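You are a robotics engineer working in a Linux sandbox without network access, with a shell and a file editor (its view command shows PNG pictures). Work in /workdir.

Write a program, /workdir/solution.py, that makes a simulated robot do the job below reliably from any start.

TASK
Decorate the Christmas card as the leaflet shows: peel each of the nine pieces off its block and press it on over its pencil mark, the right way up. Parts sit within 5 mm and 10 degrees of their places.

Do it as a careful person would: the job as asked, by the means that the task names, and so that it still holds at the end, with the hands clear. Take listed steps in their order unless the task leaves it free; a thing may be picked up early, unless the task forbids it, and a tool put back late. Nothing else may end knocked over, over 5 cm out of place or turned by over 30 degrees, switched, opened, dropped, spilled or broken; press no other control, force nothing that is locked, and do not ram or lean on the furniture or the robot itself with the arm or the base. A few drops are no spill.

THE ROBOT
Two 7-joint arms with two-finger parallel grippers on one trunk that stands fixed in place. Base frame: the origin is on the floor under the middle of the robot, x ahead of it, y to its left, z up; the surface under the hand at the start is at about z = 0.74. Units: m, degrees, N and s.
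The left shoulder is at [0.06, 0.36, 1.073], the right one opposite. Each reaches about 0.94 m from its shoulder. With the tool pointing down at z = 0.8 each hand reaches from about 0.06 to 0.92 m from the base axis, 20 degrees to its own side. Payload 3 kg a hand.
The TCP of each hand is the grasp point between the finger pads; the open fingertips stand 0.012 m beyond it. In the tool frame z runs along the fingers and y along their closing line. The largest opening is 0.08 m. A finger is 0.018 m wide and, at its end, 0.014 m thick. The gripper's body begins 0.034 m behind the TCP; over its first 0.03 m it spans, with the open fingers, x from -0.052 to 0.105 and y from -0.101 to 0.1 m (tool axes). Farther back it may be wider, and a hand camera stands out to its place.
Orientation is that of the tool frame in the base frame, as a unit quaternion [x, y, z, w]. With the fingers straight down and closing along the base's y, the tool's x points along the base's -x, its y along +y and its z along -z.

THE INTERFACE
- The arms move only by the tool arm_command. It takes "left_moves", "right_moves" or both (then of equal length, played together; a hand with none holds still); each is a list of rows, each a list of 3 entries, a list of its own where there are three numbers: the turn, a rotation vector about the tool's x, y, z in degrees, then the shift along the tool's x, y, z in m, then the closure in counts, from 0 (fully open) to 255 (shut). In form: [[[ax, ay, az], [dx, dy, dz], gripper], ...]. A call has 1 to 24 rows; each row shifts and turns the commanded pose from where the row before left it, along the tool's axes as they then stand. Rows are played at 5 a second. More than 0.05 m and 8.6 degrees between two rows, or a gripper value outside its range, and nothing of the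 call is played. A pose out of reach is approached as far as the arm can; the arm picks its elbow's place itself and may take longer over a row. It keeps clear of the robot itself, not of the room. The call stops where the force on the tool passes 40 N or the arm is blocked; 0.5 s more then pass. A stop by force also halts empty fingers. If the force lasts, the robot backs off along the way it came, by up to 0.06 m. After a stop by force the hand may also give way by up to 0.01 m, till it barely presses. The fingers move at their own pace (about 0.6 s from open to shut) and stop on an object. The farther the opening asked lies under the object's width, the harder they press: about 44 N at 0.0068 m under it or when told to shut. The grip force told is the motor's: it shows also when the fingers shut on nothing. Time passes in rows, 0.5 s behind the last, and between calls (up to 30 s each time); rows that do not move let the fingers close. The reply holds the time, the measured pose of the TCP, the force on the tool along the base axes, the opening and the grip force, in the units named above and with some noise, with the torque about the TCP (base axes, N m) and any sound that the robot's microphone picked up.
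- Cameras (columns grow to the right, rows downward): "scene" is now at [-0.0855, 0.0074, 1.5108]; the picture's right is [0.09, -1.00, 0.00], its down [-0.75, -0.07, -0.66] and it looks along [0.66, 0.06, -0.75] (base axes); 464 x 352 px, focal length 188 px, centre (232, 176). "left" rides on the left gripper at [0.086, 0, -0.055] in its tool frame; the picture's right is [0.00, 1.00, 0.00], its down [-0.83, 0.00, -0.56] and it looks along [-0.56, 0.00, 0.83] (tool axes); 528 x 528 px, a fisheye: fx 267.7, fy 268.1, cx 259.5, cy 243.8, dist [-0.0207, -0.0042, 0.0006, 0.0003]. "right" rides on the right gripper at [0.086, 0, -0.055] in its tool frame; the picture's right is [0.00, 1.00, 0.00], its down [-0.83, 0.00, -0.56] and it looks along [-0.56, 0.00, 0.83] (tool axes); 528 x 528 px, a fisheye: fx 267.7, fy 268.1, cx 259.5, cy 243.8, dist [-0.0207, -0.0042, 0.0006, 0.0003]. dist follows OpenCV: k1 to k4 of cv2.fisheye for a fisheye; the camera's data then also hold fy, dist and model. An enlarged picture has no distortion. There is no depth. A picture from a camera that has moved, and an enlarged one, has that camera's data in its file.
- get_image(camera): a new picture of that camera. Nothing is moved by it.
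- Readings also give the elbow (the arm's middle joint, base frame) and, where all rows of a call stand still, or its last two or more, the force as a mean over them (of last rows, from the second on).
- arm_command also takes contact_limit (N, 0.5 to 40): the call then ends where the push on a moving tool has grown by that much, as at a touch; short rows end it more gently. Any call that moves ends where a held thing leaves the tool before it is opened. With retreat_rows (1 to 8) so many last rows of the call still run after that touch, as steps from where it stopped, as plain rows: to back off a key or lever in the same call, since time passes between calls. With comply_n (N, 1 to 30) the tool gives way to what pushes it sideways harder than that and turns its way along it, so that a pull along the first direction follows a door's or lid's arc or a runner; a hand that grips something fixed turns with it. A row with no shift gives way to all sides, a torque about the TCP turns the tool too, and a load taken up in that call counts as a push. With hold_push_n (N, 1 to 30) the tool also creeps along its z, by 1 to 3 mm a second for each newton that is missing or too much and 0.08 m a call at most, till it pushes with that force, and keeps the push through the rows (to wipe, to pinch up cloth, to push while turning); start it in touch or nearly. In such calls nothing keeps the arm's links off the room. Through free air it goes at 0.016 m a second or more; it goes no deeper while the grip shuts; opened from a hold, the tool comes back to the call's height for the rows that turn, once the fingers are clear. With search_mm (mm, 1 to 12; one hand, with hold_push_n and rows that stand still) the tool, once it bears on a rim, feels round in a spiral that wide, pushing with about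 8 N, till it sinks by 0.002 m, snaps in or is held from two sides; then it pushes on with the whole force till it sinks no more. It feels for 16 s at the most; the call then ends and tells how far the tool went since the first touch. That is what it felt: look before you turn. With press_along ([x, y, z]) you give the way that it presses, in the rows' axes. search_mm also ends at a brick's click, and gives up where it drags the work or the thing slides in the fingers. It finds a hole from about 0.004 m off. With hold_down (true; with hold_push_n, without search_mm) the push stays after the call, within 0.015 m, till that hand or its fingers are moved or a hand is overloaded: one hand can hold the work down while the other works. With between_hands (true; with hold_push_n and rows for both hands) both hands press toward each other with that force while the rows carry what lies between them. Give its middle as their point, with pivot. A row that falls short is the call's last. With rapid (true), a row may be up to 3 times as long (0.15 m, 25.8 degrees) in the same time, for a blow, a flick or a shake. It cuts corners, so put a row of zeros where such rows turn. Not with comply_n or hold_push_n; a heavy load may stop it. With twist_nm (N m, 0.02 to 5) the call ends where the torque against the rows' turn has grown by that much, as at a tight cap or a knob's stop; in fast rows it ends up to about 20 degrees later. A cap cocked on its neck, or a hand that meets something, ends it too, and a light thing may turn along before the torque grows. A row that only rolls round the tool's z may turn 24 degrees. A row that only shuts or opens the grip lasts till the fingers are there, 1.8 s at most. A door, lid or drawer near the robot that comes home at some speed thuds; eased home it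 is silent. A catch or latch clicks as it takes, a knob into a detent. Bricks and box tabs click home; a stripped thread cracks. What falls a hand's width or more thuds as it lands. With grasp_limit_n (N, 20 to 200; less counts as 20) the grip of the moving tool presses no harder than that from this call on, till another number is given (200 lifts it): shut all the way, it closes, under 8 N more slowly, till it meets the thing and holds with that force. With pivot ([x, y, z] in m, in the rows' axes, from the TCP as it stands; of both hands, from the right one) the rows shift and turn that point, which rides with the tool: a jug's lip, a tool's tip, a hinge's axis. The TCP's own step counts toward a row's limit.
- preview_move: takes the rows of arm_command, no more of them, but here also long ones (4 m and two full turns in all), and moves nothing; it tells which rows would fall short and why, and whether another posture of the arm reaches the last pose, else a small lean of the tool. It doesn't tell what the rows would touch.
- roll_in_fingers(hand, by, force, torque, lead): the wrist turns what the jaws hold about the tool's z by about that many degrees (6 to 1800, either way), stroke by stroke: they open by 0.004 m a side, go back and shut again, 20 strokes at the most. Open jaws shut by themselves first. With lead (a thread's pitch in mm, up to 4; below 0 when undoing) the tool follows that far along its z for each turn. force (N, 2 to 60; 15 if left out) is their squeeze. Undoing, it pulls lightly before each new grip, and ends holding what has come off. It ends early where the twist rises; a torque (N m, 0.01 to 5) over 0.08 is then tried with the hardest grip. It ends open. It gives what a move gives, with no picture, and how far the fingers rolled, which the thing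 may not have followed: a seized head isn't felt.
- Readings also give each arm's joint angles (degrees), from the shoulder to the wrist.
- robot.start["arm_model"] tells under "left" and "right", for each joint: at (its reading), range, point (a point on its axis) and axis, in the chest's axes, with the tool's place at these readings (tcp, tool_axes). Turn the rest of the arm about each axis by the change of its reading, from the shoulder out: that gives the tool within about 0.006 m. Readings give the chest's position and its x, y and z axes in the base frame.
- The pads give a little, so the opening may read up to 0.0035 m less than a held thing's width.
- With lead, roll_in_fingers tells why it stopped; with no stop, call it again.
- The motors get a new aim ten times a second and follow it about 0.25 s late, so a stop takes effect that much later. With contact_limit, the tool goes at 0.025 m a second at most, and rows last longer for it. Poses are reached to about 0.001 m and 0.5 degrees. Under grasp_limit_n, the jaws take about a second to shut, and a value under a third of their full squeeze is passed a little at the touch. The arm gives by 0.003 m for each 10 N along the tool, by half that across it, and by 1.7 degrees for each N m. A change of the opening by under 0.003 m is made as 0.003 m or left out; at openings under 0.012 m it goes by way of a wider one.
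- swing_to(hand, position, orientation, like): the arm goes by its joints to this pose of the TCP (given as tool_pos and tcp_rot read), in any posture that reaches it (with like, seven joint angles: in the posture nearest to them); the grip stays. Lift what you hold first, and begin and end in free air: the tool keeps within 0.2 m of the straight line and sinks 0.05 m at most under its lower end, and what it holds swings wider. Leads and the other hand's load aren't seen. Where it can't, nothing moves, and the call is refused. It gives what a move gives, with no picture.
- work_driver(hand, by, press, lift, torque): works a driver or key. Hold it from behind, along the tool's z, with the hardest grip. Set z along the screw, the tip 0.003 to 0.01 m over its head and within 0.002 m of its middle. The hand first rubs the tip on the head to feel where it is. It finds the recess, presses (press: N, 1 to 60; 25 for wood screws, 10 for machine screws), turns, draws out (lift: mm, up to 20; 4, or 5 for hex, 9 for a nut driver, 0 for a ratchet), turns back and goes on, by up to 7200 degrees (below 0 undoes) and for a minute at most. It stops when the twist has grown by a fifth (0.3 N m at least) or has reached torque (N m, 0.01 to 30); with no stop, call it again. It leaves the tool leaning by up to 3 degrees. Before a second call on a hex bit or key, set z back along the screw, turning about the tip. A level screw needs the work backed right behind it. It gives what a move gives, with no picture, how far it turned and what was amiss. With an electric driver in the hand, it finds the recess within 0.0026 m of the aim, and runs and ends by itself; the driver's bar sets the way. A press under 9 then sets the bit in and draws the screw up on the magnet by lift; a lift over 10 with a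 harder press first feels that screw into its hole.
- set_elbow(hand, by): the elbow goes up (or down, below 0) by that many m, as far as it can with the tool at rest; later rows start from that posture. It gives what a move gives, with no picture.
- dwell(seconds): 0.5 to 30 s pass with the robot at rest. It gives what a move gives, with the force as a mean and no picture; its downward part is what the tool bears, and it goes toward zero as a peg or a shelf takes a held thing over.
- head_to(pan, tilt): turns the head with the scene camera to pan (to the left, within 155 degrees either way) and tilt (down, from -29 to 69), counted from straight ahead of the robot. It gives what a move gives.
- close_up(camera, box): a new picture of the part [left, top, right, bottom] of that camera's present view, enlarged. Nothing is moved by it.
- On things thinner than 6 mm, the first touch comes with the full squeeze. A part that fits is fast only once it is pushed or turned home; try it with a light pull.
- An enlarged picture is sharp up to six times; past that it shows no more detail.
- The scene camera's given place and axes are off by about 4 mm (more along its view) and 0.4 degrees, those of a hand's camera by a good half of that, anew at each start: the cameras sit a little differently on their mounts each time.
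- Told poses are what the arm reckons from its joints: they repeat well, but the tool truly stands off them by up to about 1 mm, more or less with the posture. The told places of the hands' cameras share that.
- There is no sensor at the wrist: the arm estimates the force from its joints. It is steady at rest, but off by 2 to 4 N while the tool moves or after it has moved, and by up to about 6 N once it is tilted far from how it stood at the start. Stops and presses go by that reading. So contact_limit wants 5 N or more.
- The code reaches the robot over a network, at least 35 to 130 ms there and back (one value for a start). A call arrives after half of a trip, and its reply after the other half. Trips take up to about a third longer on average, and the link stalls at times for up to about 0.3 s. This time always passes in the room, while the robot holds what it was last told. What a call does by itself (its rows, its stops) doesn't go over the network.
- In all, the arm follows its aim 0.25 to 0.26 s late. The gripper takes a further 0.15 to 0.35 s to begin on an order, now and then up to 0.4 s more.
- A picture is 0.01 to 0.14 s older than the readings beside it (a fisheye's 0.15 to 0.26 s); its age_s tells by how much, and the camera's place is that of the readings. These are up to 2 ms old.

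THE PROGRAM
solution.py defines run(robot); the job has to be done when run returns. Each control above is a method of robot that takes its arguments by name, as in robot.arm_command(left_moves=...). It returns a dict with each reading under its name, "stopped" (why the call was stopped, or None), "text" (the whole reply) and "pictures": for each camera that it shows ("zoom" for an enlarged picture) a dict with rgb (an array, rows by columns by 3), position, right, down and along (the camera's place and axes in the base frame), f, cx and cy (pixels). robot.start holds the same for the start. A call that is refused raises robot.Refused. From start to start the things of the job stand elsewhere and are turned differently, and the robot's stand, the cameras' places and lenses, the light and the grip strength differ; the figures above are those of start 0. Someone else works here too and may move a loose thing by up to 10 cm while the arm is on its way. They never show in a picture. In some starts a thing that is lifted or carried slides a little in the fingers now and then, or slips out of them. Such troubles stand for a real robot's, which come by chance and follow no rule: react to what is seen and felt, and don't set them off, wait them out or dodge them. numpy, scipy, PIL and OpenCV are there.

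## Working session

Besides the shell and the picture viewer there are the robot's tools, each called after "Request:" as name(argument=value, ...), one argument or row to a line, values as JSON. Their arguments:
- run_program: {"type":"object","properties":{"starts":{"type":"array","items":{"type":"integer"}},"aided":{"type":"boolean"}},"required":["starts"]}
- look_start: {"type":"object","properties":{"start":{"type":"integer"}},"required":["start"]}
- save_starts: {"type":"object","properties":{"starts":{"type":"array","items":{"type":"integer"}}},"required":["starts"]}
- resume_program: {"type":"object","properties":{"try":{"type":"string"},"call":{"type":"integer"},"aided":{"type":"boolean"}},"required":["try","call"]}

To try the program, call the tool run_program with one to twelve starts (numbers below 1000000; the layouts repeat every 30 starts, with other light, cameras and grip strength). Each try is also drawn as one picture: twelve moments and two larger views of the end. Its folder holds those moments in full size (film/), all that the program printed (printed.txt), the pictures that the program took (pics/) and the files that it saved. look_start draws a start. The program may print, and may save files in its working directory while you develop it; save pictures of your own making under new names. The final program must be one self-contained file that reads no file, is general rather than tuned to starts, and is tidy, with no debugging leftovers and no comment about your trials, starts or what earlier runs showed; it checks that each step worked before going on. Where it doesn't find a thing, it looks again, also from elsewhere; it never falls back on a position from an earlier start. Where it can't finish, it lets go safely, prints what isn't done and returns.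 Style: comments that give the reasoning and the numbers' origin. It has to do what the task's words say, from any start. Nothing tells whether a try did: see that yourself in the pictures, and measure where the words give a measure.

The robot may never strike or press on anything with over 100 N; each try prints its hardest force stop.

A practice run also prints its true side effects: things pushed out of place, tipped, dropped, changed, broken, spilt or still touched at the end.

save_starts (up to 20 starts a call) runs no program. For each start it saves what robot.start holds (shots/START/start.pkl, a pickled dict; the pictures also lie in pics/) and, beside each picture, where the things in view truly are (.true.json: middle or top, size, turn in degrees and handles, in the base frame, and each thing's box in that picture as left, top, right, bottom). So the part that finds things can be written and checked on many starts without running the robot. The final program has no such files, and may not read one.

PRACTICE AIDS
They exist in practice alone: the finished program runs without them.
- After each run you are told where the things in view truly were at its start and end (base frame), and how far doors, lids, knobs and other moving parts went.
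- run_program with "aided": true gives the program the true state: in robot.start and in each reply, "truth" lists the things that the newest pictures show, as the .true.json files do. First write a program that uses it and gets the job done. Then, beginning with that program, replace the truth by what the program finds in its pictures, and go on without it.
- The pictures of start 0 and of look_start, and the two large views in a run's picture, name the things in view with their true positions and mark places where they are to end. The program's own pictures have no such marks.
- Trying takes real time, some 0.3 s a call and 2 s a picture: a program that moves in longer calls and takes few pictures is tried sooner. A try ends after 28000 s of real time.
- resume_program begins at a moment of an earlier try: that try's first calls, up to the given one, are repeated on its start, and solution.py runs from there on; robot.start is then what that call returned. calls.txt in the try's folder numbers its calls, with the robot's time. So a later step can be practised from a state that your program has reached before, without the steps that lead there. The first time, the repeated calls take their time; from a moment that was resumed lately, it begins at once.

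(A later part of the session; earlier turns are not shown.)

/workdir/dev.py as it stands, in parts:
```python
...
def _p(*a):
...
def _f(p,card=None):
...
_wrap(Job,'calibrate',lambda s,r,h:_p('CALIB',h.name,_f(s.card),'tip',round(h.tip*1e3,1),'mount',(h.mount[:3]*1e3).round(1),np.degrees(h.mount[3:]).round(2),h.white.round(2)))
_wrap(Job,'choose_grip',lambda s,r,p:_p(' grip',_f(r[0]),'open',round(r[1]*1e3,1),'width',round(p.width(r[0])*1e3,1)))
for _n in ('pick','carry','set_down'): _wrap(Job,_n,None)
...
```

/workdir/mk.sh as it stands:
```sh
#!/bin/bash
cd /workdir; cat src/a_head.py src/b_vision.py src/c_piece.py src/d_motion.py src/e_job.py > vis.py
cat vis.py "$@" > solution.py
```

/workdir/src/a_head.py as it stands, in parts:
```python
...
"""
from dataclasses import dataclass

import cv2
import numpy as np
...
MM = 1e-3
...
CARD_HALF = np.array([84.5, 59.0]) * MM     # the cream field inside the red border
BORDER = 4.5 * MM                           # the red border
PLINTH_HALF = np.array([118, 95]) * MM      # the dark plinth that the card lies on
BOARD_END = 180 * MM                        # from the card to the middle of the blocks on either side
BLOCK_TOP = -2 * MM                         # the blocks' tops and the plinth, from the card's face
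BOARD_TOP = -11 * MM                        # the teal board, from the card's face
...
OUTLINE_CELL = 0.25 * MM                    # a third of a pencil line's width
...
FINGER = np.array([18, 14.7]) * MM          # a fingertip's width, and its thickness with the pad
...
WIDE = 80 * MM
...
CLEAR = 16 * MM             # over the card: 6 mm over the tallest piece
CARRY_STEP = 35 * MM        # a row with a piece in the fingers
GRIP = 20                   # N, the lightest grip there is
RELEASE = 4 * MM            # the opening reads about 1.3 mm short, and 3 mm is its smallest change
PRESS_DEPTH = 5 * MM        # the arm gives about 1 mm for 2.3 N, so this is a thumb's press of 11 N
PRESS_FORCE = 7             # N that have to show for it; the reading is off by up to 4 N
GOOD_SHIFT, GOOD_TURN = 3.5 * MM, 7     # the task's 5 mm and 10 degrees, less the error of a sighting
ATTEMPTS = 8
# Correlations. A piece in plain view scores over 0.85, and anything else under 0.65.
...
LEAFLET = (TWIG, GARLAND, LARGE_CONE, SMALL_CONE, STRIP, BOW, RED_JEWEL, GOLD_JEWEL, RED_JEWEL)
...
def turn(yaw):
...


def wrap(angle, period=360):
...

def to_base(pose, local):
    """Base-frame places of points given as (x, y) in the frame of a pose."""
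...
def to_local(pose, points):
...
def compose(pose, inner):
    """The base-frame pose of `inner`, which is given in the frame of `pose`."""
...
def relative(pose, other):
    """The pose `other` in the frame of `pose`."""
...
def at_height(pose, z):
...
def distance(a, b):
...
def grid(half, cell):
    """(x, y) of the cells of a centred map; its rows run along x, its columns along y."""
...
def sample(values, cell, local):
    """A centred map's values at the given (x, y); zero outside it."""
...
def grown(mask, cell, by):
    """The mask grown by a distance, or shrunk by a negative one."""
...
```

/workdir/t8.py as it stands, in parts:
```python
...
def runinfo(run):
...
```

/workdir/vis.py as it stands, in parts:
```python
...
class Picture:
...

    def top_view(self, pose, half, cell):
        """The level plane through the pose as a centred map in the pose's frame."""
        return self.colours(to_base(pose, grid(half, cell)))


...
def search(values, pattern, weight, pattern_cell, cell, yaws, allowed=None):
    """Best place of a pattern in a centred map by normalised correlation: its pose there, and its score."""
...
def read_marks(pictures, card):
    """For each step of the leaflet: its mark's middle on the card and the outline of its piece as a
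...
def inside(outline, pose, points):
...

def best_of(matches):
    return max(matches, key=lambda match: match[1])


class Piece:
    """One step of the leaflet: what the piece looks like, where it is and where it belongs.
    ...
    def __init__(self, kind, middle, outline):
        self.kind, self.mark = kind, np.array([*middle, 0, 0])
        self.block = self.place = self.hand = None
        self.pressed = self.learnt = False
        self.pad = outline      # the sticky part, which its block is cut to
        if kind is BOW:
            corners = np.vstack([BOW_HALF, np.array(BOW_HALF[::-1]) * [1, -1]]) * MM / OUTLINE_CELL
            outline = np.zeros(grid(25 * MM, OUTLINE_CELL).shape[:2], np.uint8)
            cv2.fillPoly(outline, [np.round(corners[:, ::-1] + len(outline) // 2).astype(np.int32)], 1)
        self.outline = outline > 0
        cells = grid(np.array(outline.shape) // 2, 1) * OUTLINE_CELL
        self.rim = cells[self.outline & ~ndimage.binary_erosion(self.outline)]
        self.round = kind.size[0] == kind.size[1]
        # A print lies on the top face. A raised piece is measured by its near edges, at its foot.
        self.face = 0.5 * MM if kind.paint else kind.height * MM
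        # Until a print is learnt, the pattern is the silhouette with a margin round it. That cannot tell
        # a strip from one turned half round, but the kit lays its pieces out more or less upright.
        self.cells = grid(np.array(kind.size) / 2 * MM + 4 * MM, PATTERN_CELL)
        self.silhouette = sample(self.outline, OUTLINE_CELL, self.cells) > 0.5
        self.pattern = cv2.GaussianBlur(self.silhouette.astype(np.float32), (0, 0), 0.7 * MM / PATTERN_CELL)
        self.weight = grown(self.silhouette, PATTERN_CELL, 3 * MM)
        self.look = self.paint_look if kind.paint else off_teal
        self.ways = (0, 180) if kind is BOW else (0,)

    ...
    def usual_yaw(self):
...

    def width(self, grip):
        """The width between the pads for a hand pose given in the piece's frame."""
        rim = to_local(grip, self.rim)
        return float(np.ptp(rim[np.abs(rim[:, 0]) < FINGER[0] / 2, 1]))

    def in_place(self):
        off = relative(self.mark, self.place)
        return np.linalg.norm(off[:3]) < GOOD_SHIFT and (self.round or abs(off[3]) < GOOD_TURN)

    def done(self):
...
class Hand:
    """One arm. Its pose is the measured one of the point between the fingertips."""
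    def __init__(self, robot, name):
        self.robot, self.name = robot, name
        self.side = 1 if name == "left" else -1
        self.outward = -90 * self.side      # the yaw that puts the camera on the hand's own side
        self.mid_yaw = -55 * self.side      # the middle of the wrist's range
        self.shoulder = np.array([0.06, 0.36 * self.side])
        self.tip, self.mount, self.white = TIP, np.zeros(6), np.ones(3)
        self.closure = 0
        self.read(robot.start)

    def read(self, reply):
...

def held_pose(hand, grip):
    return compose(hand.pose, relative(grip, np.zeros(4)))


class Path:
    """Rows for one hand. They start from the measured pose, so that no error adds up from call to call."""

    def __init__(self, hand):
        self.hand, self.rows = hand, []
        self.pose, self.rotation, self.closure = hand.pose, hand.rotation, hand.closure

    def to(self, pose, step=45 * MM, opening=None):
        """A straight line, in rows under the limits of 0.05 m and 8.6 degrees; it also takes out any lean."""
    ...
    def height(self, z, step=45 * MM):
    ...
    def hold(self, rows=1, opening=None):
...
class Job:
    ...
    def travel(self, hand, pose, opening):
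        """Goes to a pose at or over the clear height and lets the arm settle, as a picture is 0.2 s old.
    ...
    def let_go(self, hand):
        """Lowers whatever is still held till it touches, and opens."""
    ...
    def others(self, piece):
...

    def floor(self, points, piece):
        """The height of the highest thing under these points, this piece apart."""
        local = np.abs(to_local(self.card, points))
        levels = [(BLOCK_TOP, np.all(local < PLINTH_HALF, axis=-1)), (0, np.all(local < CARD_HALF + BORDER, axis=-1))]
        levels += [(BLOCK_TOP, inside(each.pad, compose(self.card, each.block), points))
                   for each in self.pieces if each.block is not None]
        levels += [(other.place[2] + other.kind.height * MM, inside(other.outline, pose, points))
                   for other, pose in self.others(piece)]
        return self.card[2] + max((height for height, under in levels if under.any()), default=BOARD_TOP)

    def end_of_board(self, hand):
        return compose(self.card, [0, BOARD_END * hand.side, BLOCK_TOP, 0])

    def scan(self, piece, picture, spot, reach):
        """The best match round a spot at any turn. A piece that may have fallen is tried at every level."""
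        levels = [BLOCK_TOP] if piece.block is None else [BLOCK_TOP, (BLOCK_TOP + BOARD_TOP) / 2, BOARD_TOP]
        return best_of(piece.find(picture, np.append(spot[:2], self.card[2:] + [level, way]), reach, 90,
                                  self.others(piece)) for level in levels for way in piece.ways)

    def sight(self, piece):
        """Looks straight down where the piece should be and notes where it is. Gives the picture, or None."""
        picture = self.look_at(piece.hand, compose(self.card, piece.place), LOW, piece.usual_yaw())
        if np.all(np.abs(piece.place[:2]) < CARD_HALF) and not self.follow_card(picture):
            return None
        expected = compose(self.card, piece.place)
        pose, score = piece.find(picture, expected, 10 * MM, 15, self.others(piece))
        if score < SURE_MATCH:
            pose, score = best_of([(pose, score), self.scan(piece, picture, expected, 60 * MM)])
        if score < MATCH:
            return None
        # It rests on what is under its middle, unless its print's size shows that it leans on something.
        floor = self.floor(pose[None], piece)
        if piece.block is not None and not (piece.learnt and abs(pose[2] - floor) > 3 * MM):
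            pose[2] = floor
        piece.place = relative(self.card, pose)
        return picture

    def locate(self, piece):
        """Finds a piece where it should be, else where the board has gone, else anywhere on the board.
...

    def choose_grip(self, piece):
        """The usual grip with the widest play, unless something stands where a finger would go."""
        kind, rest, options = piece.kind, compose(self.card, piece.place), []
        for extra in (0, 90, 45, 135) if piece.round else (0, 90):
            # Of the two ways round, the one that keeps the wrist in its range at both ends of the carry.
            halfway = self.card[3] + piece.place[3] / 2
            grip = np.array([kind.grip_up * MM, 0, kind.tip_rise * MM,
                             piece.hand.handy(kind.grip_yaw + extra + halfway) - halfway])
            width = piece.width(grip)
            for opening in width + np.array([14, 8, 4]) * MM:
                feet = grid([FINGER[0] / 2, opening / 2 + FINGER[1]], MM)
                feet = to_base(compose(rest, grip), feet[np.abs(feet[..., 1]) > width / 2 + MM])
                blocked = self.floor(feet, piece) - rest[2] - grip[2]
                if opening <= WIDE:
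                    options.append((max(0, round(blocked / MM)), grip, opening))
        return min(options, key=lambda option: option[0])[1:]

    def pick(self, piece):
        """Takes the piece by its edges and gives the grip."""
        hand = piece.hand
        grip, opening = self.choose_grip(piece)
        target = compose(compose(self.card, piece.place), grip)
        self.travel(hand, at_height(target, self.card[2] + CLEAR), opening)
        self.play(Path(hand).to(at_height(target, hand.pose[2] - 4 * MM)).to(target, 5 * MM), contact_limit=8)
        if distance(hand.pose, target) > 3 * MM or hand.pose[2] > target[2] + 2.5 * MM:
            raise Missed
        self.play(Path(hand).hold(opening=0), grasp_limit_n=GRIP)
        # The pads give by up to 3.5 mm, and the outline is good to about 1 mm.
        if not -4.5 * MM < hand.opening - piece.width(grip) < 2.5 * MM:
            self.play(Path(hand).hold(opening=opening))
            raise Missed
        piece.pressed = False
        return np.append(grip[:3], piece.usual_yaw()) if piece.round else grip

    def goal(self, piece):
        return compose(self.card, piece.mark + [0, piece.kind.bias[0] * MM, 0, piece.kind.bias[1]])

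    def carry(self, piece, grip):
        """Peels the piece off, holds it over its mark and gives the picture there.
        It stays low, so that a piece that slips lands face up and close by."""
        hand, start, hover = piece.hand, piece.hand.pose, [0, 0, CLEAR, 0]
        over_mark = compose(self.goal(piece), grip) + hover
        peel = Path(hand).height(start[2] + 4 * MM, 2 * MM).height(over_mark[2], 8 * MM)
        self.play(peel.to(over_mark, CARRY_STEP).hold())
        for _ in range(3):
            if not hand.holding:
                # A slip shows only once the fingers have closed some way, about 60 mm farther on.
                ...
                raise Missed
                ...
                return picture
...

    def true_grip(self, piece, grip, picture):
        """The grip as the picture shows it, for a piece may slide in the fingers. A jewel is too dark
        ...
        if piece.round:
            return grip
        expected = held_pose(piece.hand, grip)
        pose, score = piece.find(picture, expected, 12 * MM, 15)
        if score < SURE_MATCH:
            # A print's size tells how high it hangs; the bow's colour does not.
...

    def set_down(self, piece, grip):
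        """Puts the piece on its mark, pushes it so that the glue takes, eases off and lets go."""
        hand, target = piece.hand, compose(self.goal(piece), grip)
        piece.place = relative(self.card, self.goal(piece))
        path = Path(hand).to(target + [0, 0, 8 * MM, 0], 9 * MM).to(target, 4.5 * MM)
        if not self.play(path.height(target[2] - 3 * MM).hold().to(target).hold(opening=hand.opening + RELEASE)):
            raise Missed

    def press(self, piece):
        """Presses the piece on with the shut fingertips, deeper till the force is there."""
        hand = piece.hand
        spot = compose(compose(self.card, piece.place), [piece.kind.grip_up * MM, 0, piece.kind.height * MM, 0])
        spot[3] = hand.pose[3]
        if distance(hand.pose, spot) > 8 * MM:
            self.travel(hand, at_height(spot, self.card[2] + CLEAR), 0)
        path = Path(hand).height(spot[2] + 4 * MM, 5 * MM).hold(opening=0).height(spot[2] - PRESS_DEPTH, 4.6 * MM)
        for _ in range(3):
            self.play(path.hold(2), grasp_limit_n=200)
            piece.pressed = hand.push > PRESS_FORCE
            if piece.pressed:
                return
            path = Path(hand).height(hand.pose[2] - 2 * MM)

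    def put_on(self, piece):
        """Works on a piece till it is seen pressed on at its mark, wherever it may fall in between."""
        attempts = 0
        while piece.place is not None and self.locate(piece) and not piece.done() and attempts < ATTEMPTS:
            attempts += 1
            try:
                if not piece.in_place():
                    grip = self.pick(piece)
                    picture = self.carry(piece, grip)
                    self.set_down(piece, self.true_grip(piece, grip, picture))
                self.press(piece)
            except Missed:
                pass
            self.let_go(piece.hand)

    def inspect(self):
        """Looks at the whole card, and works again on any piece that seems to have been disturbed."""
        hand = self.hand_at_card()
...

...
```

```bash
cd /workdir; cp -r src src_v2; python - <<'E'
def sub(path,old,new):
    s=open(path).read(); assert s.count(old)==1,(path,old,s.count(old)); open(path,'w').write(s.replace(old,new))
def between(path,a,b,new):
    s=open(path).read(); i=s.index(a); j=s.index(b,i); open(path,'w').write(s[:i]+new+s[j:])
A,B,C,D,J=('src/'+n for n in ('a_head.py','b_vision.py','c_piece.py','d_motion.py','e_job.py'))
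sub(A,'''PLINTH_HALF = np.array([118, 95]) * MM      # the dark plinth that the card lies on
''','''PLINTH_HALF = np.array([114, 94]) * MM      # the dark plinth that the card lies on
STOP_MIDDLE, STOP_HALF = np.array([84.5, 59.5]) * MM, 10 * MM   # the white stops round the card's corners
''')
sub(A,'''BLOCK_TOP = -2 * MM ''','''STOP_TOP = 1 * MM                           # the stops, from the card's face
BLOCK_TOP = -2 * MM ''')
sub(B,'''    def top_view(self''','''    def at_height(self, pose, z):
        """A pose moved along its line of sight to a known height: a picture tells direction best."""
        ray = pose[:3] - self.origin
        return np.append(self.origin + ray * (z - self.origin[2]) / ray[2], pose[3])

    def top_view(self''')
sub(C,'''        self.pad = outline      # the sticky part, which its block is cut to
''','''        self.slope = np.zeros(2)    # of its underside, along its own x and y
        self.tried = []             # where the hand has reached for it, in the card's frame
        self.pad = outline          # the sticky part, which it stands on and which its block is cut to
        self.sole = points_of(grown(outline, OUTLINE_CELL, -MM), 4)
''')
sub(C,'''        cells = grid(np.array(outline.shape) // 2, 1) * OUTLINE_CELL
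        self.rim = cells[self.outline & ~ndimage.binary_erosion(self.outline)]
''','''        self.rim = points_of(self.outline & ~ndimage.binary_erosion(self.outline))
''')
sub(C,'''def best_of(''','''def points_of(outline, every=1):
    return (grid(np.array(outline.shape) // 2, 1) * OUTLINE_CELL)[::every, ::every][outline[::every, ::every]]


def best_of(''')
between(C,'    def width(self, grip)','    def in_place','''    def holds(self):
        """Ways to take the piece: the hand's pose in its frame, the two points that the pads meet, and a
        price for differing from the usual grip and for edges that would turn it or wedge it out."""
        for extra, aside in product(range(-180, 180, 15), (0, 4, -4, 8, -8, 14, -14, 22, -22)):
            grip = compose(np.array([self.kind.grip_up * MM, 0, 0, self.kind.grip_yaw + extra]), [aside * MM, 0, 0, 0])
            rim = to_local(grip, self.rim)
            under, inner = (rim[np.abs(rim[:, 0]) < FINGER[0] / 2 - margin] for margin in (0, 2 * MM))
            if len(inner) == 0:
                continue
            left, right = (under[side * under[:, 1] > np.max(side * under[:, 1]) - 0.5 * MM] for side in (1, -1))
            width = np.ptp(under[:, 1])
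            skew = max(0, left[:, 0].min() - right[:, 0].max(), right[:, 0].min() - left[:, 0].max()) / width
            wedge = (width - np.ptp(inner[:, 1])) / (4 * MM)
            price = 0 if extra % 180 == 0 and aside == 0 else (
                0.5 + abs(wrap(extra, 180)) / 180 + abs(aside) / 16 + 10 * max(0, skew - 0.1) + 10 * max(0, wedge - 0.2))
            contacts = np.array([[left[:, 0].mean(), under[:, 1].max()], [right[:, 0].mean(), under[:, 1].min()]])
            yield compose(grip, [0, contacts[:, 1].mean(), 0, 0]), to_base(grip, contacts)[:, :2], width, price

''')
sub(A,'from dataclasses import dataclass\n','from dataclasses import dataclass\nfrom itertools import product\n')
sub(D,'''        self.mid_yaw = -55 * self.side      # the middle of the wrist's range
''','''        self.mid_yaw = -40 * self.side      # 90 degrees more meet the wrist's end, or turn the camera to the leaflet
''')
between(D,'def held_pose','class Path','''def finger_prints(pose, inner, outer):
    """Points under the fingertips while their opening goes from `inner` to `outer`, with 1 mm to spare."""
    points = grid([FINGER[0] / 2 + MM, outer / 2 + FINGER[1]], MM)
    return to_base(pose, points[np.abs(points[..., 1]) > inner / 2 + MM])


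''')
between(J,'    def floor(','    def end_of_board','''    def floor(self, points, piece):
        """The height of whatever is under these points, this piece apart."""
        local = np.abs(to_local(self.card, points))
        on_card = np.all(local < CARD_HALF + BORDER, axis=-1)
        levels = [(BLOCK_TOP, np.all(local < PLINTH_HALF, axis=-1)), (0, on_card),
                  (STOP_TOP, np.all(np.abs(local - STOP_MIDDLE) < STOP_HALF, axis=-1) & ~on_card)]
        levels += [(BLOCK_TOP, inside(each.pad, compose(self.card, each.block), points))
                   for each in self.pieces if each.block is not None]
        levels += [(other.place[2] + other.kind.height * MM, inside(other.outline, pose, points))
                   for other, pose in self.others(piece)]
        return self.card[2] + np.max([np.where(under, height, BOARD_TOP) for height, under in levels], axis=0)

    def seat(self, piece, pose):
        """Height and slopes of the piece's underside: it settles with its middle as low as the floor lets it."""
        planes = np.column_stack([np.ones(len(piece.sole)), piece.sole / MM])
        floor = self.floor(to_base(pose, piece.sole), piece) / MM
        height, *slope = optimize.linprog([1, 0, 0], -planes, -floor, bounds=[(None, None), (-1, 1), (-1, 1)]).x
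        return height * MM, np.array(slope)

''')
between(J,"        # It rests on what is under its middle","        piece.place = relative(self.card, pose)\n        return picture",'''        if piece.block is not None:
            height, piece.slope = self.seat(piece, pose)
            pose = picture.at_height(pose, height)
''')
between(J,'    def choose_grip','    def goal','''    def choose_grip(self, piece):
        """The hand's pose and opening for taking the piece, the grip that gives, and the width it will feel.

        On its block the usual grip is free. A piece that fell may lean on an edge or lie close to something,
        so each grip is priced by how far the floor keeps the fingers from getting down beside it.
        """
        hand, rest, options = piece.hand, compose(self.card, piece.place), []
        floor = self.floor(to_base(rest, grid(90 * MM, MM)), piece) - rest[2]
        for grip, contacts, width, price in piece.holds():
            grip[3] = hand.mid_yaw + wrap(grip[3] + self.card[3] + piece.place[3] / 2 - hand.mid_yaw)
            grip[3] -= self.card[3] + piece.place[3] / 2
            pose, edges = compose(piece.place, grip), contacts @ piece.slope
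            price += max(0, abs(pose[3] - piece.place[3] / 2 + self.card[3] - hand.mid_yaw) + abs(piece.place[3]) / 2 - 90) / 5
            price += np.ptp(edges) / (4 * MM)
            price += sum(distance(pose, tried) < 6 * MM and abs(wrap(pose[3] - tried[3], 180)) < 20
                         for tried in piece.tried)
            for play in (14, 8, 4):
                opening, wanted = width + play * MM, edges.min() + piece.kind.tip_rise * MM
                tips = max(wanted, sample(floor, MM, finger_prints(grip, width, opening)[:, :2]).max())
                if opening <= WIDE:
                    options.append((price + (14 - play) / 20 + (tips - wanted) / MM, compose(rest, at_height(grip, tips)),
                                    opening, at_height(grip, tips - edges.min()), width))
        return min(options, key=lambda option: option[0])[1:]

    def pick(self, piece):
        """Takes the piece by its edges and gives the grip."""
        hand = piece.hand
        target, opening, grip, width = self.choose_grip(piece)
        piece.tried.append(relative(self.card, target))
        self.travel(hand, at_height(target, self.card[2] + CLEAR), opening)
        self.play(Path(hand).to(at_height(target, hand.pose[2] - 4 * MM)).to(target, 5 * MM), contact_limit=8)
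        if distance(hand.pose, target) > 3 * MM or hand.pose[2] > target[2] + 2.5 * MM:
            raise Missed
        self.play(Path(hand).hold(opening=0), grasp_limit_n=GRIP)
        if not (hand.holding and 0.6 * width < hand.opening < width + 3 * MM):
            self.play(Path(hand).hold(opening=opening))
            raise Missed
        piece.pressed = False
        if piece.round:     # it has no way up, so the hand may turn to where there is room
            grip = np.append(-to_local(grip, np.zeros(2)) @ turn(piece.usual_yaw())[:2, :2].T, [grip[2], piece.usual_yaw()])
        return grip

''')
sub(J,"hand, start, hover = piece.hand, piece.hand.pose, [0, 0, CLEAR, 0]","hand, start, hover = piece.hand, piece.hand.pose, [0, 0, CLEAR + np.ptp(piece.sole @ piece.slope), 0]")
sub(J,"expected = held_pose(piece.hand, grip)","expected = compose(piece.hand.pose, relative(grip, np.zeros(4)))")
sub(J,'''            return grip
        return np.append(to_local(pose''','''            return grip
        if abs(pose[2] - expected[2]) < 2.5 * MM:
            pose = picture.at_height(pose, expected[2])
        return np.append(to_local(pose''')
between(J,'    def set_down','    def inspect','''    def set_down(self, piece, grip):
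        """Puts the piece on its mark, pushes it so that the glue takes, eases off and lets go.
        After an unusual grip a neighbour may be in the fingers' way; then they let go just above it."""
        hand, target = piece.hand, compose(self.goal(piece), grip)
        piece.place = relative(self.card, self.goal(piece))
        path = Path(hand).to(target + [0, 0, 8 * MM, 0], 9 * MM)
        under = self.floor(finger_prints(target, hand.opening, hand.opening), piece).max()
        if under > target[2] + MM:
            path.height(under + 0.5 * MM, 4.5 * MM)
        else:
            path.to(target, 4.5 * MM).height(target[2] - 3 * MM).hold().to(target)
        self.play(path.hold(opening=hand.opening + RELEASE))

    def press(self, piece):
        """Presses the piece on with the shut fingertips, deeper till the force is there."""
        hand = piece.hand
        spot = compose(compose(self.card, piece.place), [piece.kind.grip_up * MM, 0, piece.kind.height * MM, 0])
        spot[3] = hand.pose[3]
        self.travel(hand, at_height(spot, self.card[2] + CLEAR), 0)
        path = Path(hand).to(spot + [0, 0, 4 * MM, 0], 5 * MM).height(spot[2] - PRESS_DEPTH, 4.6 * MM)
        for _ in range(3):
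            self.play(path.hold(2))
            piece.pressed = hand.push > PRESS_FORCE
            if piece.pressed:
                return
            path = Path(hand).height(hand.pose[2] - 2 * MM)

    def move(self, piece):
        """One try at bringing the piece to its mark; the next look tells how it went."""
        try:
            grip = self.pick(piece)
            picture = self.carry(piece, grip)
            self.set_down(piece, self.true_grip(piece, grip, picture))
        except Missed:
            pass
        self.let_go(piece.hand)

    def put_on(self, piece):
        """Works on a piece till it is seen pressed on at its mark, wherever it may fall in between."""
        for _ in range(ATTEMPTS):
            if piece.place is None or not self.locate(piece) or piece.done():
                return
            if piece.in_place():
                self.press(piece)
            else:
                self.move(piece)

''')
sub(A,'ATTEMPTS = 8','ATTEMPTS = 12')
sub('dev.py',"_p(' grip',_f(r[0]),'open',round(r[1]*1e3,1),'width',round(p.width(r[0])*1e3,1)))","_p(' grip',_f(r[2]),'at',_f(r[0],s.card),'open',round(r[1]*1e3,1),'width',round(r[3]*1e3,1),'slope',np.degrees(np.arctan(p.slope)).round(),f\"{_S['dt']:.2f}s\"))")
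E
cat > exp_drop.py <<'E'

# ---------------- experiment: let each piece fall once on its way
_carry=Job.carry; _dropped=[]
def _drop(self,piece,grip):
    if piece in _dropped: return _carry(self,piece,grip)
    _dropped.append(piece)
    rng=np.random.default_rng(int(abs(self.card[0]*1e7+self.card[1]*1e8))+len(_dropped))
    hand=piece.hand; start=hand.pose; over=compose(self.goal(piece),grip)+[0,0,CLEAR,0]
    path=Path(hand).height(start[2]+4*MM,2*MM).height(over[2],8*MM)
    y0,y1=abs(piece.place[1]),self.goal(piece)[1]-self.card[1]; y1*=hand.side
    half=piece.kind.size[1]/2*MM
    y=0.094+rng.uniform(-0.2,1.2)*half+_LEAD if rng.random()<_EDGE else rng.uniform(y1,y0)
    share=np.clip((y0-y)/(y0-y1),0.02,0.98); mid=path.pose+share*(over-path.pose)
    path.to(mid,CARRY_STEP); d=over-mid; nxt=mid+d/np.linalg.norm(d[:2])*35*MM
    path.to(nxt,CARRY_STEP+MM,opening=hand.opening+12*MM).hold(2)
    self.play(path); piece.place=np.append(relative(self.card,mid)[:2],piece.place[2:])
    _p('!! DROP',piece.kind.name,_f(piece.place)); raise Missed
_EDGE,_LEAD=0.6,0.012
Job.carry=_drop
E
./mk.sh dev.py exp_drop.py; python - <<'E'
from vis import *; from t8 import *; import time
T,C,L=runinfo('030_start16')
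card=C['right'][0]; marks=read_marks([pic(L,C,i) for i in range(3)],card)
class H:
    def __init__(s,side): s.mid_yaw=-40*side; s.side=side
    handy=Hand.handy
job=Job.__new__(Job); job.card=card; job.pieces=[Piece(k,*m) for k,m in zip(LEAFLET,marks)]
for p,b in zip(job.pieces,[(30,215,0),(-95,-185,0),(60,145,-20),(-30,145,25),(-30,-185,6),(-100,180,-10),(45,-185,0),(45,-140,0),(45,-230,0)]):
    p.block=p.place=np.array([b[0]*MM,b[1]*MM,BLOCK_TOP,b[2]]); p.hand=H(np.sign(b[1]))
def show(p):
    t=time.time(); r=job.choose_grip(p); print(p.kind.name,relative(card,r[0])*[1e3,1e3,1e3,1],round(r[1]*1e3,1),r[2]*[1e3,1e3,1e3,1],round(r[3]*1e3,1),round(time.time()-t,2),p.slope)
    return r
for p in job.pieces:
    r=show(p); p.place=relative(card,job.goal(p)); print('   under',(job.floor(finger_prints(compose(job.goal(p),r[2]),r[3]-1.3*MM,r[3]-1.3*MM),p).max()-card[2])*1e3)
for p in job.pieces: show(p)
p=job.pieces[5]; pose=compose(card,[-0.064,0.101,0,0]); t=time.time(); h,p.slope=job.seat(p,pose); print(time.time()-t); p.place=relative(card,at_height(pose,h)); print(p.place*1e3); show(p)
E
```

```text
fir twig [ 25.  215.   -1.5   0. ] 40.5 [-5.   0.   0.5 -0. ] 26.5 0.11 [0. 0.]
   under 0.0
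holly garland [ -94.9 -185.    -1.5   90. ] 36.8 [ 0.1 -0.   0.5 90. ] 22.8 0.11 [0. 0.]
   under 0.0
large pine cone [  60.   145.    -1.5 -110. ] 66.5 [  0.    0.    0.5 -90. ] 52.5 0.11 [0. 0.]
   under 0.0
small pine cone [-30.  145.   -1.5  25. ] 40.0 [ 0.   0.   0.5 -0. ] 26.0 0.1 [0. 0.]
   under 0.0
greeting strip [ -30.  -185.    -1.5    6. ] 74.5 [ 0.   0.   0.5 -0. ] 60.5 0.1 [0. 0.]
   under 0.0
ribbon bow [-97.  179.5   3.  -10. ] 54.0 [ 3.  0.  5. -0.] 40.0 0.1 [0. 0.]
   under 3.4999999999999476
red jewel [  45. -185.   -2.   90.] 25.0 [ 0.  0.  0. 90.] 11.0 0.07 [0. 0.]
   under 0.0
gold jewel [  45. -140.   -2.   90.] 25.0 [ 0.  0.  0. 90.] 11.0 0.07 [0. 0.]
   under 0.0
red jewel [  45. -230.   -2.   90.] 25.0 [ 0.  0.  0. 90.] 11.0 0.06 [0. 0.]
   under 0.0
fir twig [38.9 41.1  0.5  2. ] 32.0 [ 9.   0.   0.5 -0. ] 24.0 0.11 [0. 0.]
holly garland [-67.5  -0.1   3.5  90. ] 36.8 [ 0.1 -0.   3.5 90. ] 22.8 0.1 [0. 0.]
large pine cone [  8.   -4.2   3.5 -90. ] 66.5 [  0.    0.    3.5 -90. ] 52.5 0.11 [0. 0.]
small pine cone [60.9 -3.6  0.5  0. ] 34.0 [ 0.   0.   0.5 -0. ] 26.0 0.1 [0. 0.]
greeting strip [-36.8 -23.9   3.5  90. ] 29.5 [ 0.   0.   3.5 90. ] 15.5 0.1 [0. 0.]
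ribbon bow [-34.8  35.6   5.    0. ] 54.0 [ 3.  0.  5. -0.] 40.0 0.11 [0. 0.]
red jewel [ 61.7 -41.9   0.   90. ] 19.0 [ 0.  0.  0. 90.] 11.0 0.07 [0. 0.]
gold jewel [ 29.8 -44.8   0.   90. ] 19.0 [ 0.  0.  0. 90.] 11.0 0.07 [0. 0.]
red jewel [ -3.9 -42.7   0.   90. ] 19.0 [ 0.  0.  0. 90.] 11.0 0.07 [0. 0.]
0.003376007080078125
[-64.  101.   -5.3   0. ]
ribbon bow [-64.9  97.    3.2 -90. ] 40.2 [ -0.9  -4.    5.  -90. ] 26.3 0.11 [-0.  -0.4]
```

```bash
cd /workdir; cat > rep2.py <<'E'
import sys,re,glob
for d in sorted(sum((glob.glob(f'runs/{a}_start*') for a in sys.argv[1:]),[]),key=lambda d:(d[:8],int(d.split('start')[1]))):
    T=open(d+'/log.txt').read(); print(d,open(d+'/printed.txt').read().strip()[-200:])
    for part in T.split('==  ')[1:]:
        name=part.split(' (')[0]; part=part.split('RESULT'); res=part[1].split('\n')[0] if len(part)>1 else 'NO RESULT'; part=part[0]
        picks=part.count('  grip ('); ev=[e.split(' ')[-1] if 'NOT' not in e else 'unseen' for e in re.findall(r'!! (MISSED \w+|NOT SIGHTED)',part)]
        m=re.search(r'DROP[\s\S]*?TRUE \((.*?)\) tilt (\d+)',part); 
        if picks>2 or ev or 'True' not in res or (m and int(m[2])>12): print('    ',name,'| fell',m and m[1],'tilt',m and m[2],'| picks',picks,' '.join(ev),'|',res.replace(name,'').strip())
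E
```

```text
(no output)
```

Request:
run_program(
  starts=[27,28,29,31,32,33],
  aided=true,
)

```text
start 27: the program ran to its end; ended at 645 s after 427 calls; force stops 0; side effects: none; picture: runs/031_start27/film.png
truly, at the start (base frame, m): fir twig middle [0.64, 0.175, 0.761], turned -90.0 degrees; holly garland middle [0.515, -0.225, 0.761], turned -90.0 degrees; large pine cone middle [0.67, 0.105, 0.761], turned -110.0 degrees; small pine cone middle [0.58, 0.105, 0.761], turned -65.0 degrees; greeting strip middle [0.58, -0.225, 0.761], turned -84.0 degrees; wired ribbon bow middle [0.51, 0.14, 0.764], turned -100.0 degrees; red jewel middle [0.655, -0.225, 0.762], turned -90.0 degrees; red jewel middle [0.655, -0.27, 0.762], turned -90.0 degrees; card blank middle [0.61, -0.04, 0.76], turned -90.0 degrees; teal project board middle [0.6, -0.04, 0.751], turned -90.0 degrees
truly, at the end (base frame, m): fir twig middle [0.643, 0.069, 0.752], turned -93.0 degrees; holly garland middle [0.543, -0.041, 0.763], turned -90.0 degrees; large pine cone middle [0.62, -0.043, 0.763], turned -89.0 degrees; small pine cone middle [0.672, -0.044, 0.763], turned -89.0 degrees; greeting strip middle [0.574, -0.061, 0.763], turned -90.0 degrees; wired ribbon bow middle [0.57, -0.005, 0.766], turned -91.0 degrees; red jewel middle [0.657, -0.225, 0.762], turned -90.0 degrees; gold jewel middle [0.643, -0.086, 0.764], turned -57.0 degrees; red jewel middle [0.667, -0.195, 0.753], turned -81.0 degrees; card blank middle [0.611, -0.04, 0.76], turned -90.0 degrees; teal project board middle [0.601, -0.04, 0.751], turned -90.0 degrees; leaflet middle [0.896, -0.025, 0.873], turned -96.0 degrees; folded red t-shirt middle [0.595, 0.656, 0.771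], turned -89.0 degrees; folded red t-shirt middle [0.605, 0.66, 0.75], turned -91.0 degrees
Not done: fir twig, red jewel, red jewel

start 28: the program ran to its end; ended at 489 s after 359 calls; force stops 0; side effects: none; picture: runs/031_start28/film.png
truly, at the start (base frame, m): fir twig middle [0.49, 0.225, 0.761], turned -90.0 degrees; holly garland middle [0.365, -0.175, 0.761], turned -90.0 degrees; large pine cone middle [0.52, 0.155, 0.761], turned -110.0 degrees; small pine cone middle [0.43, 0.155, 0.761], turned -65.0 degrees; greeting strip middle [0.43, -0.175, 0.761], turned -84.0 degrees; wired ribbon bow middle [0.36, 0.19, 0.764], turned -100.0 degrees; red jewel middle [0.505, -0.175, 0.762], turned -90.0 degrees; gold jewel middle [0.505, -0.13, 0.762], turned -90.0 degrees; red jewel middle [0.505, -0.22, 0.762], turned -90.0 degrees; leaflet middle [0.713, -0.013, 0.873], turned -93.0 degrees; card blank middle [0.46, 0.01, 0.76], turned -90.0 degrees; teal project board middle [0.45, 0.01, 0.751], turned -90.0 degrees
truly, at the end (base frame, m): fir twig middle [0.488, 0.051, 0.763], turned -88.0 degrees; holly garland middle [0.393, 0.009, 0.763], turned -90.0 degrees; large pine cone middle [0.467, 0.007, 0.763], turned -89.0 degrees; small pine cone middle [0.519, 0.007, 0.763], turned -90.0 degrees; greeting strip middle [0.423, -0.015, 0.763], turned -91.0 degrees; wired ribbon bow middle [0.423, 0.045, 0.766], turned -92.0 degrees; red jewel middle [0.455, -0.034, 0.764], turned -113.0 degrees; gold jewel middle [0.493, -0.175, 0.753], turned -57.0 degrees; red jewel middle [0.521, -0.033, 0.764], turned -42.0 degrees; card blank middle [0.459, 0.011, 0.76], turned -90.0 degrees; teal project board middle [0.45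, 0.01, 0.751], turned -90.0 degrees; leaflet middle [0.713, -0.013, 0.873], turned -93.0 degrees; folded red t-shirt middle [0.445, 0.705, 0.771], turned -89.0 degrees; folded red t-shirt middle [0.455, 0.71, 0.75], turned -91.0 degrees
Not done: gold jewel

start 29: the program ran to its end; ended at 339 s after 233 calls; force stops 0; side effects: none; picture: runs/031_start29/film.png
truly, at the start (base frame, m): fir twig middle [0.54, 0.275, 0.761], turned -90.0 degrees; holly garland middle [0.415, -0.125, 0.761], turned -90.0 degrees; large pine cone middle [0.57, 0.205, 0.761], turned -110.0 degrees; small pine cone middle [0.48, 0.205, 0.761], turned -65.0 degrees; greeting strip middle [0.48, -0.125, 0.761], turned -84.0 degrees; wired ribbon bow middle [0.41, 0.24, 0.764], turned -100.0 degrees; red jewel middle [0.555, -0.125, 0.762], turned -90.0 degrees; gold jewel middle [0.555, -0.08, 0.762], turned -90.0 degrees; red jewel middle [0.555, -0.17, 0.762], turned -90.0 degrees; leaflet middle [0.79, 0.107, 0.873], turned -94.0 degrees; card blank middle [0.51, 0.06, 0.76], turned -90.0 degrees; teal project board middle [0.5, 0.06, 0.751], turned -90.0 degrees
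truly, at the end (base frame, m): fir twig middle [0.537, 0.102, 0.763], turned -88.0 degrees; holly garland middle [0.442, 0.061, 0.763], turned -90.0 degrees; large pine cone middle [0.518, 0.056, 0.763], turned -89.0 degrees; small pine cone middle [0.57, 0.058, 0.763], turned -90.0 degrees; greeting strip middle [0.473, 0.038, 0.763], turned -91.0 degrees; wired ribbon bow middle [0.471, 0.097, 0.766], turned -93.0 degrees; red jewel middle [0.507, 0.017, 0.764], turned -91.0 degrees; gold jewel middle [0.542, 0.016, 0.764], turned -89.0 degrees; red jewel middle [0.572, 0.018, 0.764], turned -45.0 degrees; card blank middle [0.51, 0.061, 0.76], turned -90.0 degrees; teal project board middle [0.5, 0.06, 0.751], turned -90.0 degrees; leaflet middle [0.79, 0.107, 0.873], turned -94.0 degrees; folded red t-shirt middle [0.495, 0.756, 0.771], turned -89.0 degrees; folded red t-shirt middle [0.505, 0.76, 0.75], turned -91.0 degrees
All nine pieces are on their marks.

start 31: the program ran to its end; ended at 358 s after 245 calls; force stops 0; side effects: none; picture: runs/031_start31/film.png
truly, at the start (base frame, m): fir twig middle [0.64, 0.275, 0.761], turned -90.0 degrees; holly garland middle [0.515, -0.125, 0.761], turned -90.0 degrees; large pine cone middle [0.67, 0.205, 0.761], turned -110.0 degrees; small pine cone middle [0.58, 0.205, 0.761], turned -65.0 degrees; greeting strip middle [0.58, -0.125, 0.761], turned -84.0 degrees; wired ribbon bow middle [0.51, 0.24, 0.764], turned -100.0 degrees; red jewel middle [0.655, -0.125, 0.762], turned -90.0 degrees; gold jewel middle [0.655, -0.08, 0.762], turned -90.0 degrees; red jewel middle [0.655, -0.17, 0.762], turned -90.0 degrees; card blank middle [0.61, 0.06, 0.76], turned -90.0 degrees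; teal project board middle [0.6, 0.06, 0.751], turned -90.0 degrees; leaflet middle [0.904, 0.116, 0.873], turned -93.0 degrees
truly, at the end (base frame, m): fir twig middle [0.636, 0.102, 0.763], turned -89.0 degrees; holly garland middle [0.54, 0.061, 0.763], turned -90.0 degrees; large pine cone middle [0.615, 0.058, 0.763], turned -90.0 degrees; small pine cone middle [0.669, 0.058, 0.763], turned -91.0 degrees; greeting strip middle [0.571, 0.037, 0.763], turned -91.0 degrees; wired ribbon bow middle [0.57, 0.096, 0.766], turned -93.0 degrees; red jewel middle [0.667, 0.018, 0.764], turned -77.0 degrees; gold jewel middle [0.635, 0.014, 0.764], turned -88.0 degrees; red jewel middle [0.602, 0.018, 0.764], turned 31.0 degrees; card blank middle [0.607, 0.061, 0.76], turned -90.0 degrees; teal project board middle [0.598, 0.06, 0.751], turned -90.0 degrees; leaflet middle [0.904, 0.116, 0.873], turned -93.0 degrees; folded red t-shirt middle [0.595, 0.755, 0.771], turned -89.0 degrees; folded red t-shirt middle [0.605, 0.759, 0.75], turned -91.0 degrees
All nine pieces are on their marks.

start 32: the program ran to its end; ended at 333 s after 227 calls; force stops 0; side effects: none; picture: runs/031_start32/film.png
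truly, at the start (base frame, m): fir twig middle [0.49, 0.225, 0.761], turned -90.0 degrees; holly garland middle [0.365, -0.175, 0.761], turned -90.0 degrees; large pine cone middle [0.52, 0.155, 0.761], turned -110.0 degrees; small pine cone middle [0.43, 0.155, 0.761], turned -65.0 degrees; greeting strip middle [0.43, -0.175, 0.761], turned -84.0 degrees; wired ribbon bow middle [0.36, 0.19, 0.764], turned -100.0 degrees; red jewel middle [0.505, -0.175, 0.762], turned -90.0 degrees; gold jewel middle [0.505, -0.13, 0.762], turned -90.0 degrees; red jewel middle [0.505, -0.22, 0.762], turned -90.0 degrees; leaflet middle [0.751, 0.037, 0.873], turned -87.0 degrees; card blank middle [0.46, 0.01, 0.76], turned -90.0 degrees; teal project board middle [0.45, 0.01, 0.751], turned -90.0 degrees
truly, at the end (base frame, m): fir twig middle [0.489, 0.052, 0.763], turned -88.0 degrees; holly garland middle [0.391, 0.01, 0.763], turned -90.0 degrees; large pine cone middle [0.468, 0.008, 0.763], turned -90.0 degrees; small pine cone middle [0.522, 0.009, 0.763], turned -92.0 degrees; greeting strip middle [0.423, -0.014, 0.763], turned -90.0 degrees; wired ribbon bow middle [0.421, 0.045, 0.766], turned -94.0 degrees; red jewel middle [0.455, -0.034, 0.764], turned -88.0 degrees; gold jewel middle [0.489, -0.035, 0.764], turned -121.0 degrees; red jewel middle [0.521, -0.033, 0.764], turned -90.0 degrees; card blank middle [0.46, 0.01, 0.76], turned -90.0 degrees; teal project board middle [0.45, 0.01, 0.751], turned -90.0 degrees; leaflet middle [0.751, 0.037, 0.873], turned -87.0 degrees; folded red t-shirt middle [0.445, 0.705, 0.771], turned -89.0 degrees; folded red t-shirt middle [0.455, 0.71, 0.75], turned -91.0 degrees
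All nine pieces are on their marks.

start 33: the program ran to its end; ended at 338 s after 235 calls; force stops 0; side effects: none; picture: runs/031_start33/film.png
truly, at the start (base frame, m): fir twig middle [0.54, 0.225, 0.761], turned -90.0 degrees; holly garland middle [0.415, -0.175, 0.761], turned -90.0 degrees; large pine cone middle [0.57, 0.155, 0.761], turned -110.0 degrees; small pine cone middle [0.48, 0.155, 0.761], turned -65.0 degrees; greeting strip middle [0.48, -0.175, 0.761], turned -84.0 degrees; wired ribbon bow middle [0.41, 0.19, 0.764], turned -100.0 degrees; red jewel middle [0.555, -0.175, 0.762], turned -90.0 degrees; gold jewel middle [0.555, -0.13, 0.762], turned -90.0 degrees; red jewel middle [0.555, -0.22, 0.762], turned -90.0 degrees; card blank middle [0.51, 0.01, 0.76], turned -90.0 degrees; teal project board middle [0.5, 0.01, 0.751], turned -90.0 degrees; leaflet middle [0.802, 0.017, 0.873], turned -93.0 degrees
truly, at the end (base frame, m): fir twig middle [0.538, 0.052, 0.763], turned -88.0 degrees; holly garland middle [0.442, 0.01, 0.763], turned -90.0 degrees; large pine cone middle [0.518, 0.006, 0.763], turned -90.0 degrees; small pine cone middle [0.571, 0.009, 0.763], turned -90.0 degrees; greeting strip middle [0.472, -0.013, 0.763], turned -91.0 degrees; wired ribbon bow middle [0.471, 0.046, 0.766], turned -92.0 degrees; red jewel middle [0.504, -0.033, 0.764], turned -88.0 degrees; gold jewel middle [0.538, -0.036, 0.764], turned -120.0 degrees; red jewel middle [0.569, -0.031, 0.764], turned -90.0 degrees; card blank middle [0.509, 0.011, 0.76], turned -90.0 degrees; teal project board middle [0.499, 0.01, 0.751], turned -90.0 degrees; leaflet middle [0.802, 0.017, 0.873], turned -93.0 degrees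; folded red t-shirt middle [0.495, 0.705, 0.771], turned -89.0 degrees; folded red t-shirt middle [0.505, 0.709, 0.75], turned -91.0 degrees
All nine pieces are on their marks.
```

```bash
cd /workdir; python rep2.py 031
```

```text
runs/031_start27 Not done: fir twig, red jewel, red jewel
     fir twig | fell 29.9 106.1 -14.7 3.0 tilt 22 | picks 12 pick pick pick pick pick pick pick pick pick pick pick | False (2.1 69.7 -11.0 -3.0)
     holly garland | fell -85.2 -124.8 -3.7 1.0 tilt 0 | picks 6 pick pick pick pick | True (0.4 -0.8 0.0 -0.5)
     large pine cone | fell 42.1 96.7 -10.7 -16.0 tilt 16 | picks 4 pick pick | True (0.9 1.2 0.0 0.5)
     greeting strip | fell -34.0 -136.6 -12.7 4.0 tilt 10 | picks 3 carry | True (-0.5 2.8 0.0 -0.5)
     ribbon bow | fell -53.5 70.3 -3.7 -1.9 tilt 4 | picks 4 pick pick | True (-2.2 -1.4 0.0 -1.1)
     red jewel | fell 46.1 -185.1 -3.7 -0.0 tilt 0 | picks 12 pick pick pick pick pick pick pick pick pick pick pick | False (-15.1 -144.7 4.0 0.0)
     gold jewel | fell 37.2 -87.1 -3.7 -0.0 tilt 0 | picks 3 pick | True (1.0 -1.1 0.0 0.0)
     red jewel | fell None tilt None | picks 12 pick pick pick pick pick pick pick pick pick pick pick pick | False (49.4 -144.6 10.0 0.0)
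runs/031_start28 Not done: gold jewel
     holly garland | fell -80.3 -107.3 -5.6 0.2 tilt 2 | picks 4 pick pick | True (1.4 -1.3 0.0 0.2)
     large pine cone | fell 12.1 11.5 -3.6 -2.9 tilt 6 | picks 7 pick pick pick pick pick | True (-0.2 0.3 0.0 -0.0)
     small pine cone | fell 50.5 11.3 -3.6 3.2 tilt 0 | picks 10 pick pick pick pick pick pick pick pick | True (-0.7 -1.2 0.0 0.2)
     greeting strip | fell -34.1 -88.8 -6.6 2.2 tilt 4 | picks 4 pick pick | True (-0.1 -1.8 0.0 -0.4)
     red jewel | fell 61.1 -90.0 -5.6 20.2 tilt 0 | picks 4 pick pick | True (-0.5 -1.8 0.0 0.0)
     gold jewel | fell 37.3 -105.5 -14.6 179.8 tilt 180 | picks 2 unseen unseen unseen unseen | False None
     red jewel | fell 6.2 -71.4 -5.6 -22.9 tilt 0 | picks 3 pick | True (-0.1 -1.5 0.0 0.0)
runs/031_start29 All nine pieces are on their marks.
     red jewel | fell 56.3 -70.8 -6.2 -0.5 tilt 0 | picks 3 pick | True (0.3 -1.0 0.0 0.0)
     gold jewel | fell 34.5 -65.8 -6.2 -0.1 tilt 13 | picks 2  | True (1.9 0.3 0.0 0.0)
runs/031_start31 All nine pieces are on their marks.
     fir twig | fell 28.4 117.3 -12.5 4.6 tilt 16 | picks 5 carry carry carry | True (-0.9 1.4 0.0 1.4)
     large pine cone | fell 48.1 107.0 -11.5 -15.1 tilt 16 | picks 2  | True (0.1 1.6 0.0 -0.0)
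runs/031_start32 All nine pieces are on their marks.
     large pine cone | fell 47.6 103.7 -12.4 -14.5 tilt 19 | picks 2  | True (0.1 2.0 0.0 -0.3)
     greeting strip | fell -33.5 -102.7 -10.4 3.1 tilt 14 | picks 2  | True (-0.6 -0.6 0.0 0.3)
runs/031_start33 All nine pieces are on their marks.
     greeting strip | fell -31.8 -111.1 -14.3 3.6 tilt 11 | picks 3  | True (0.5 0.5 0.0 -0.7)
```

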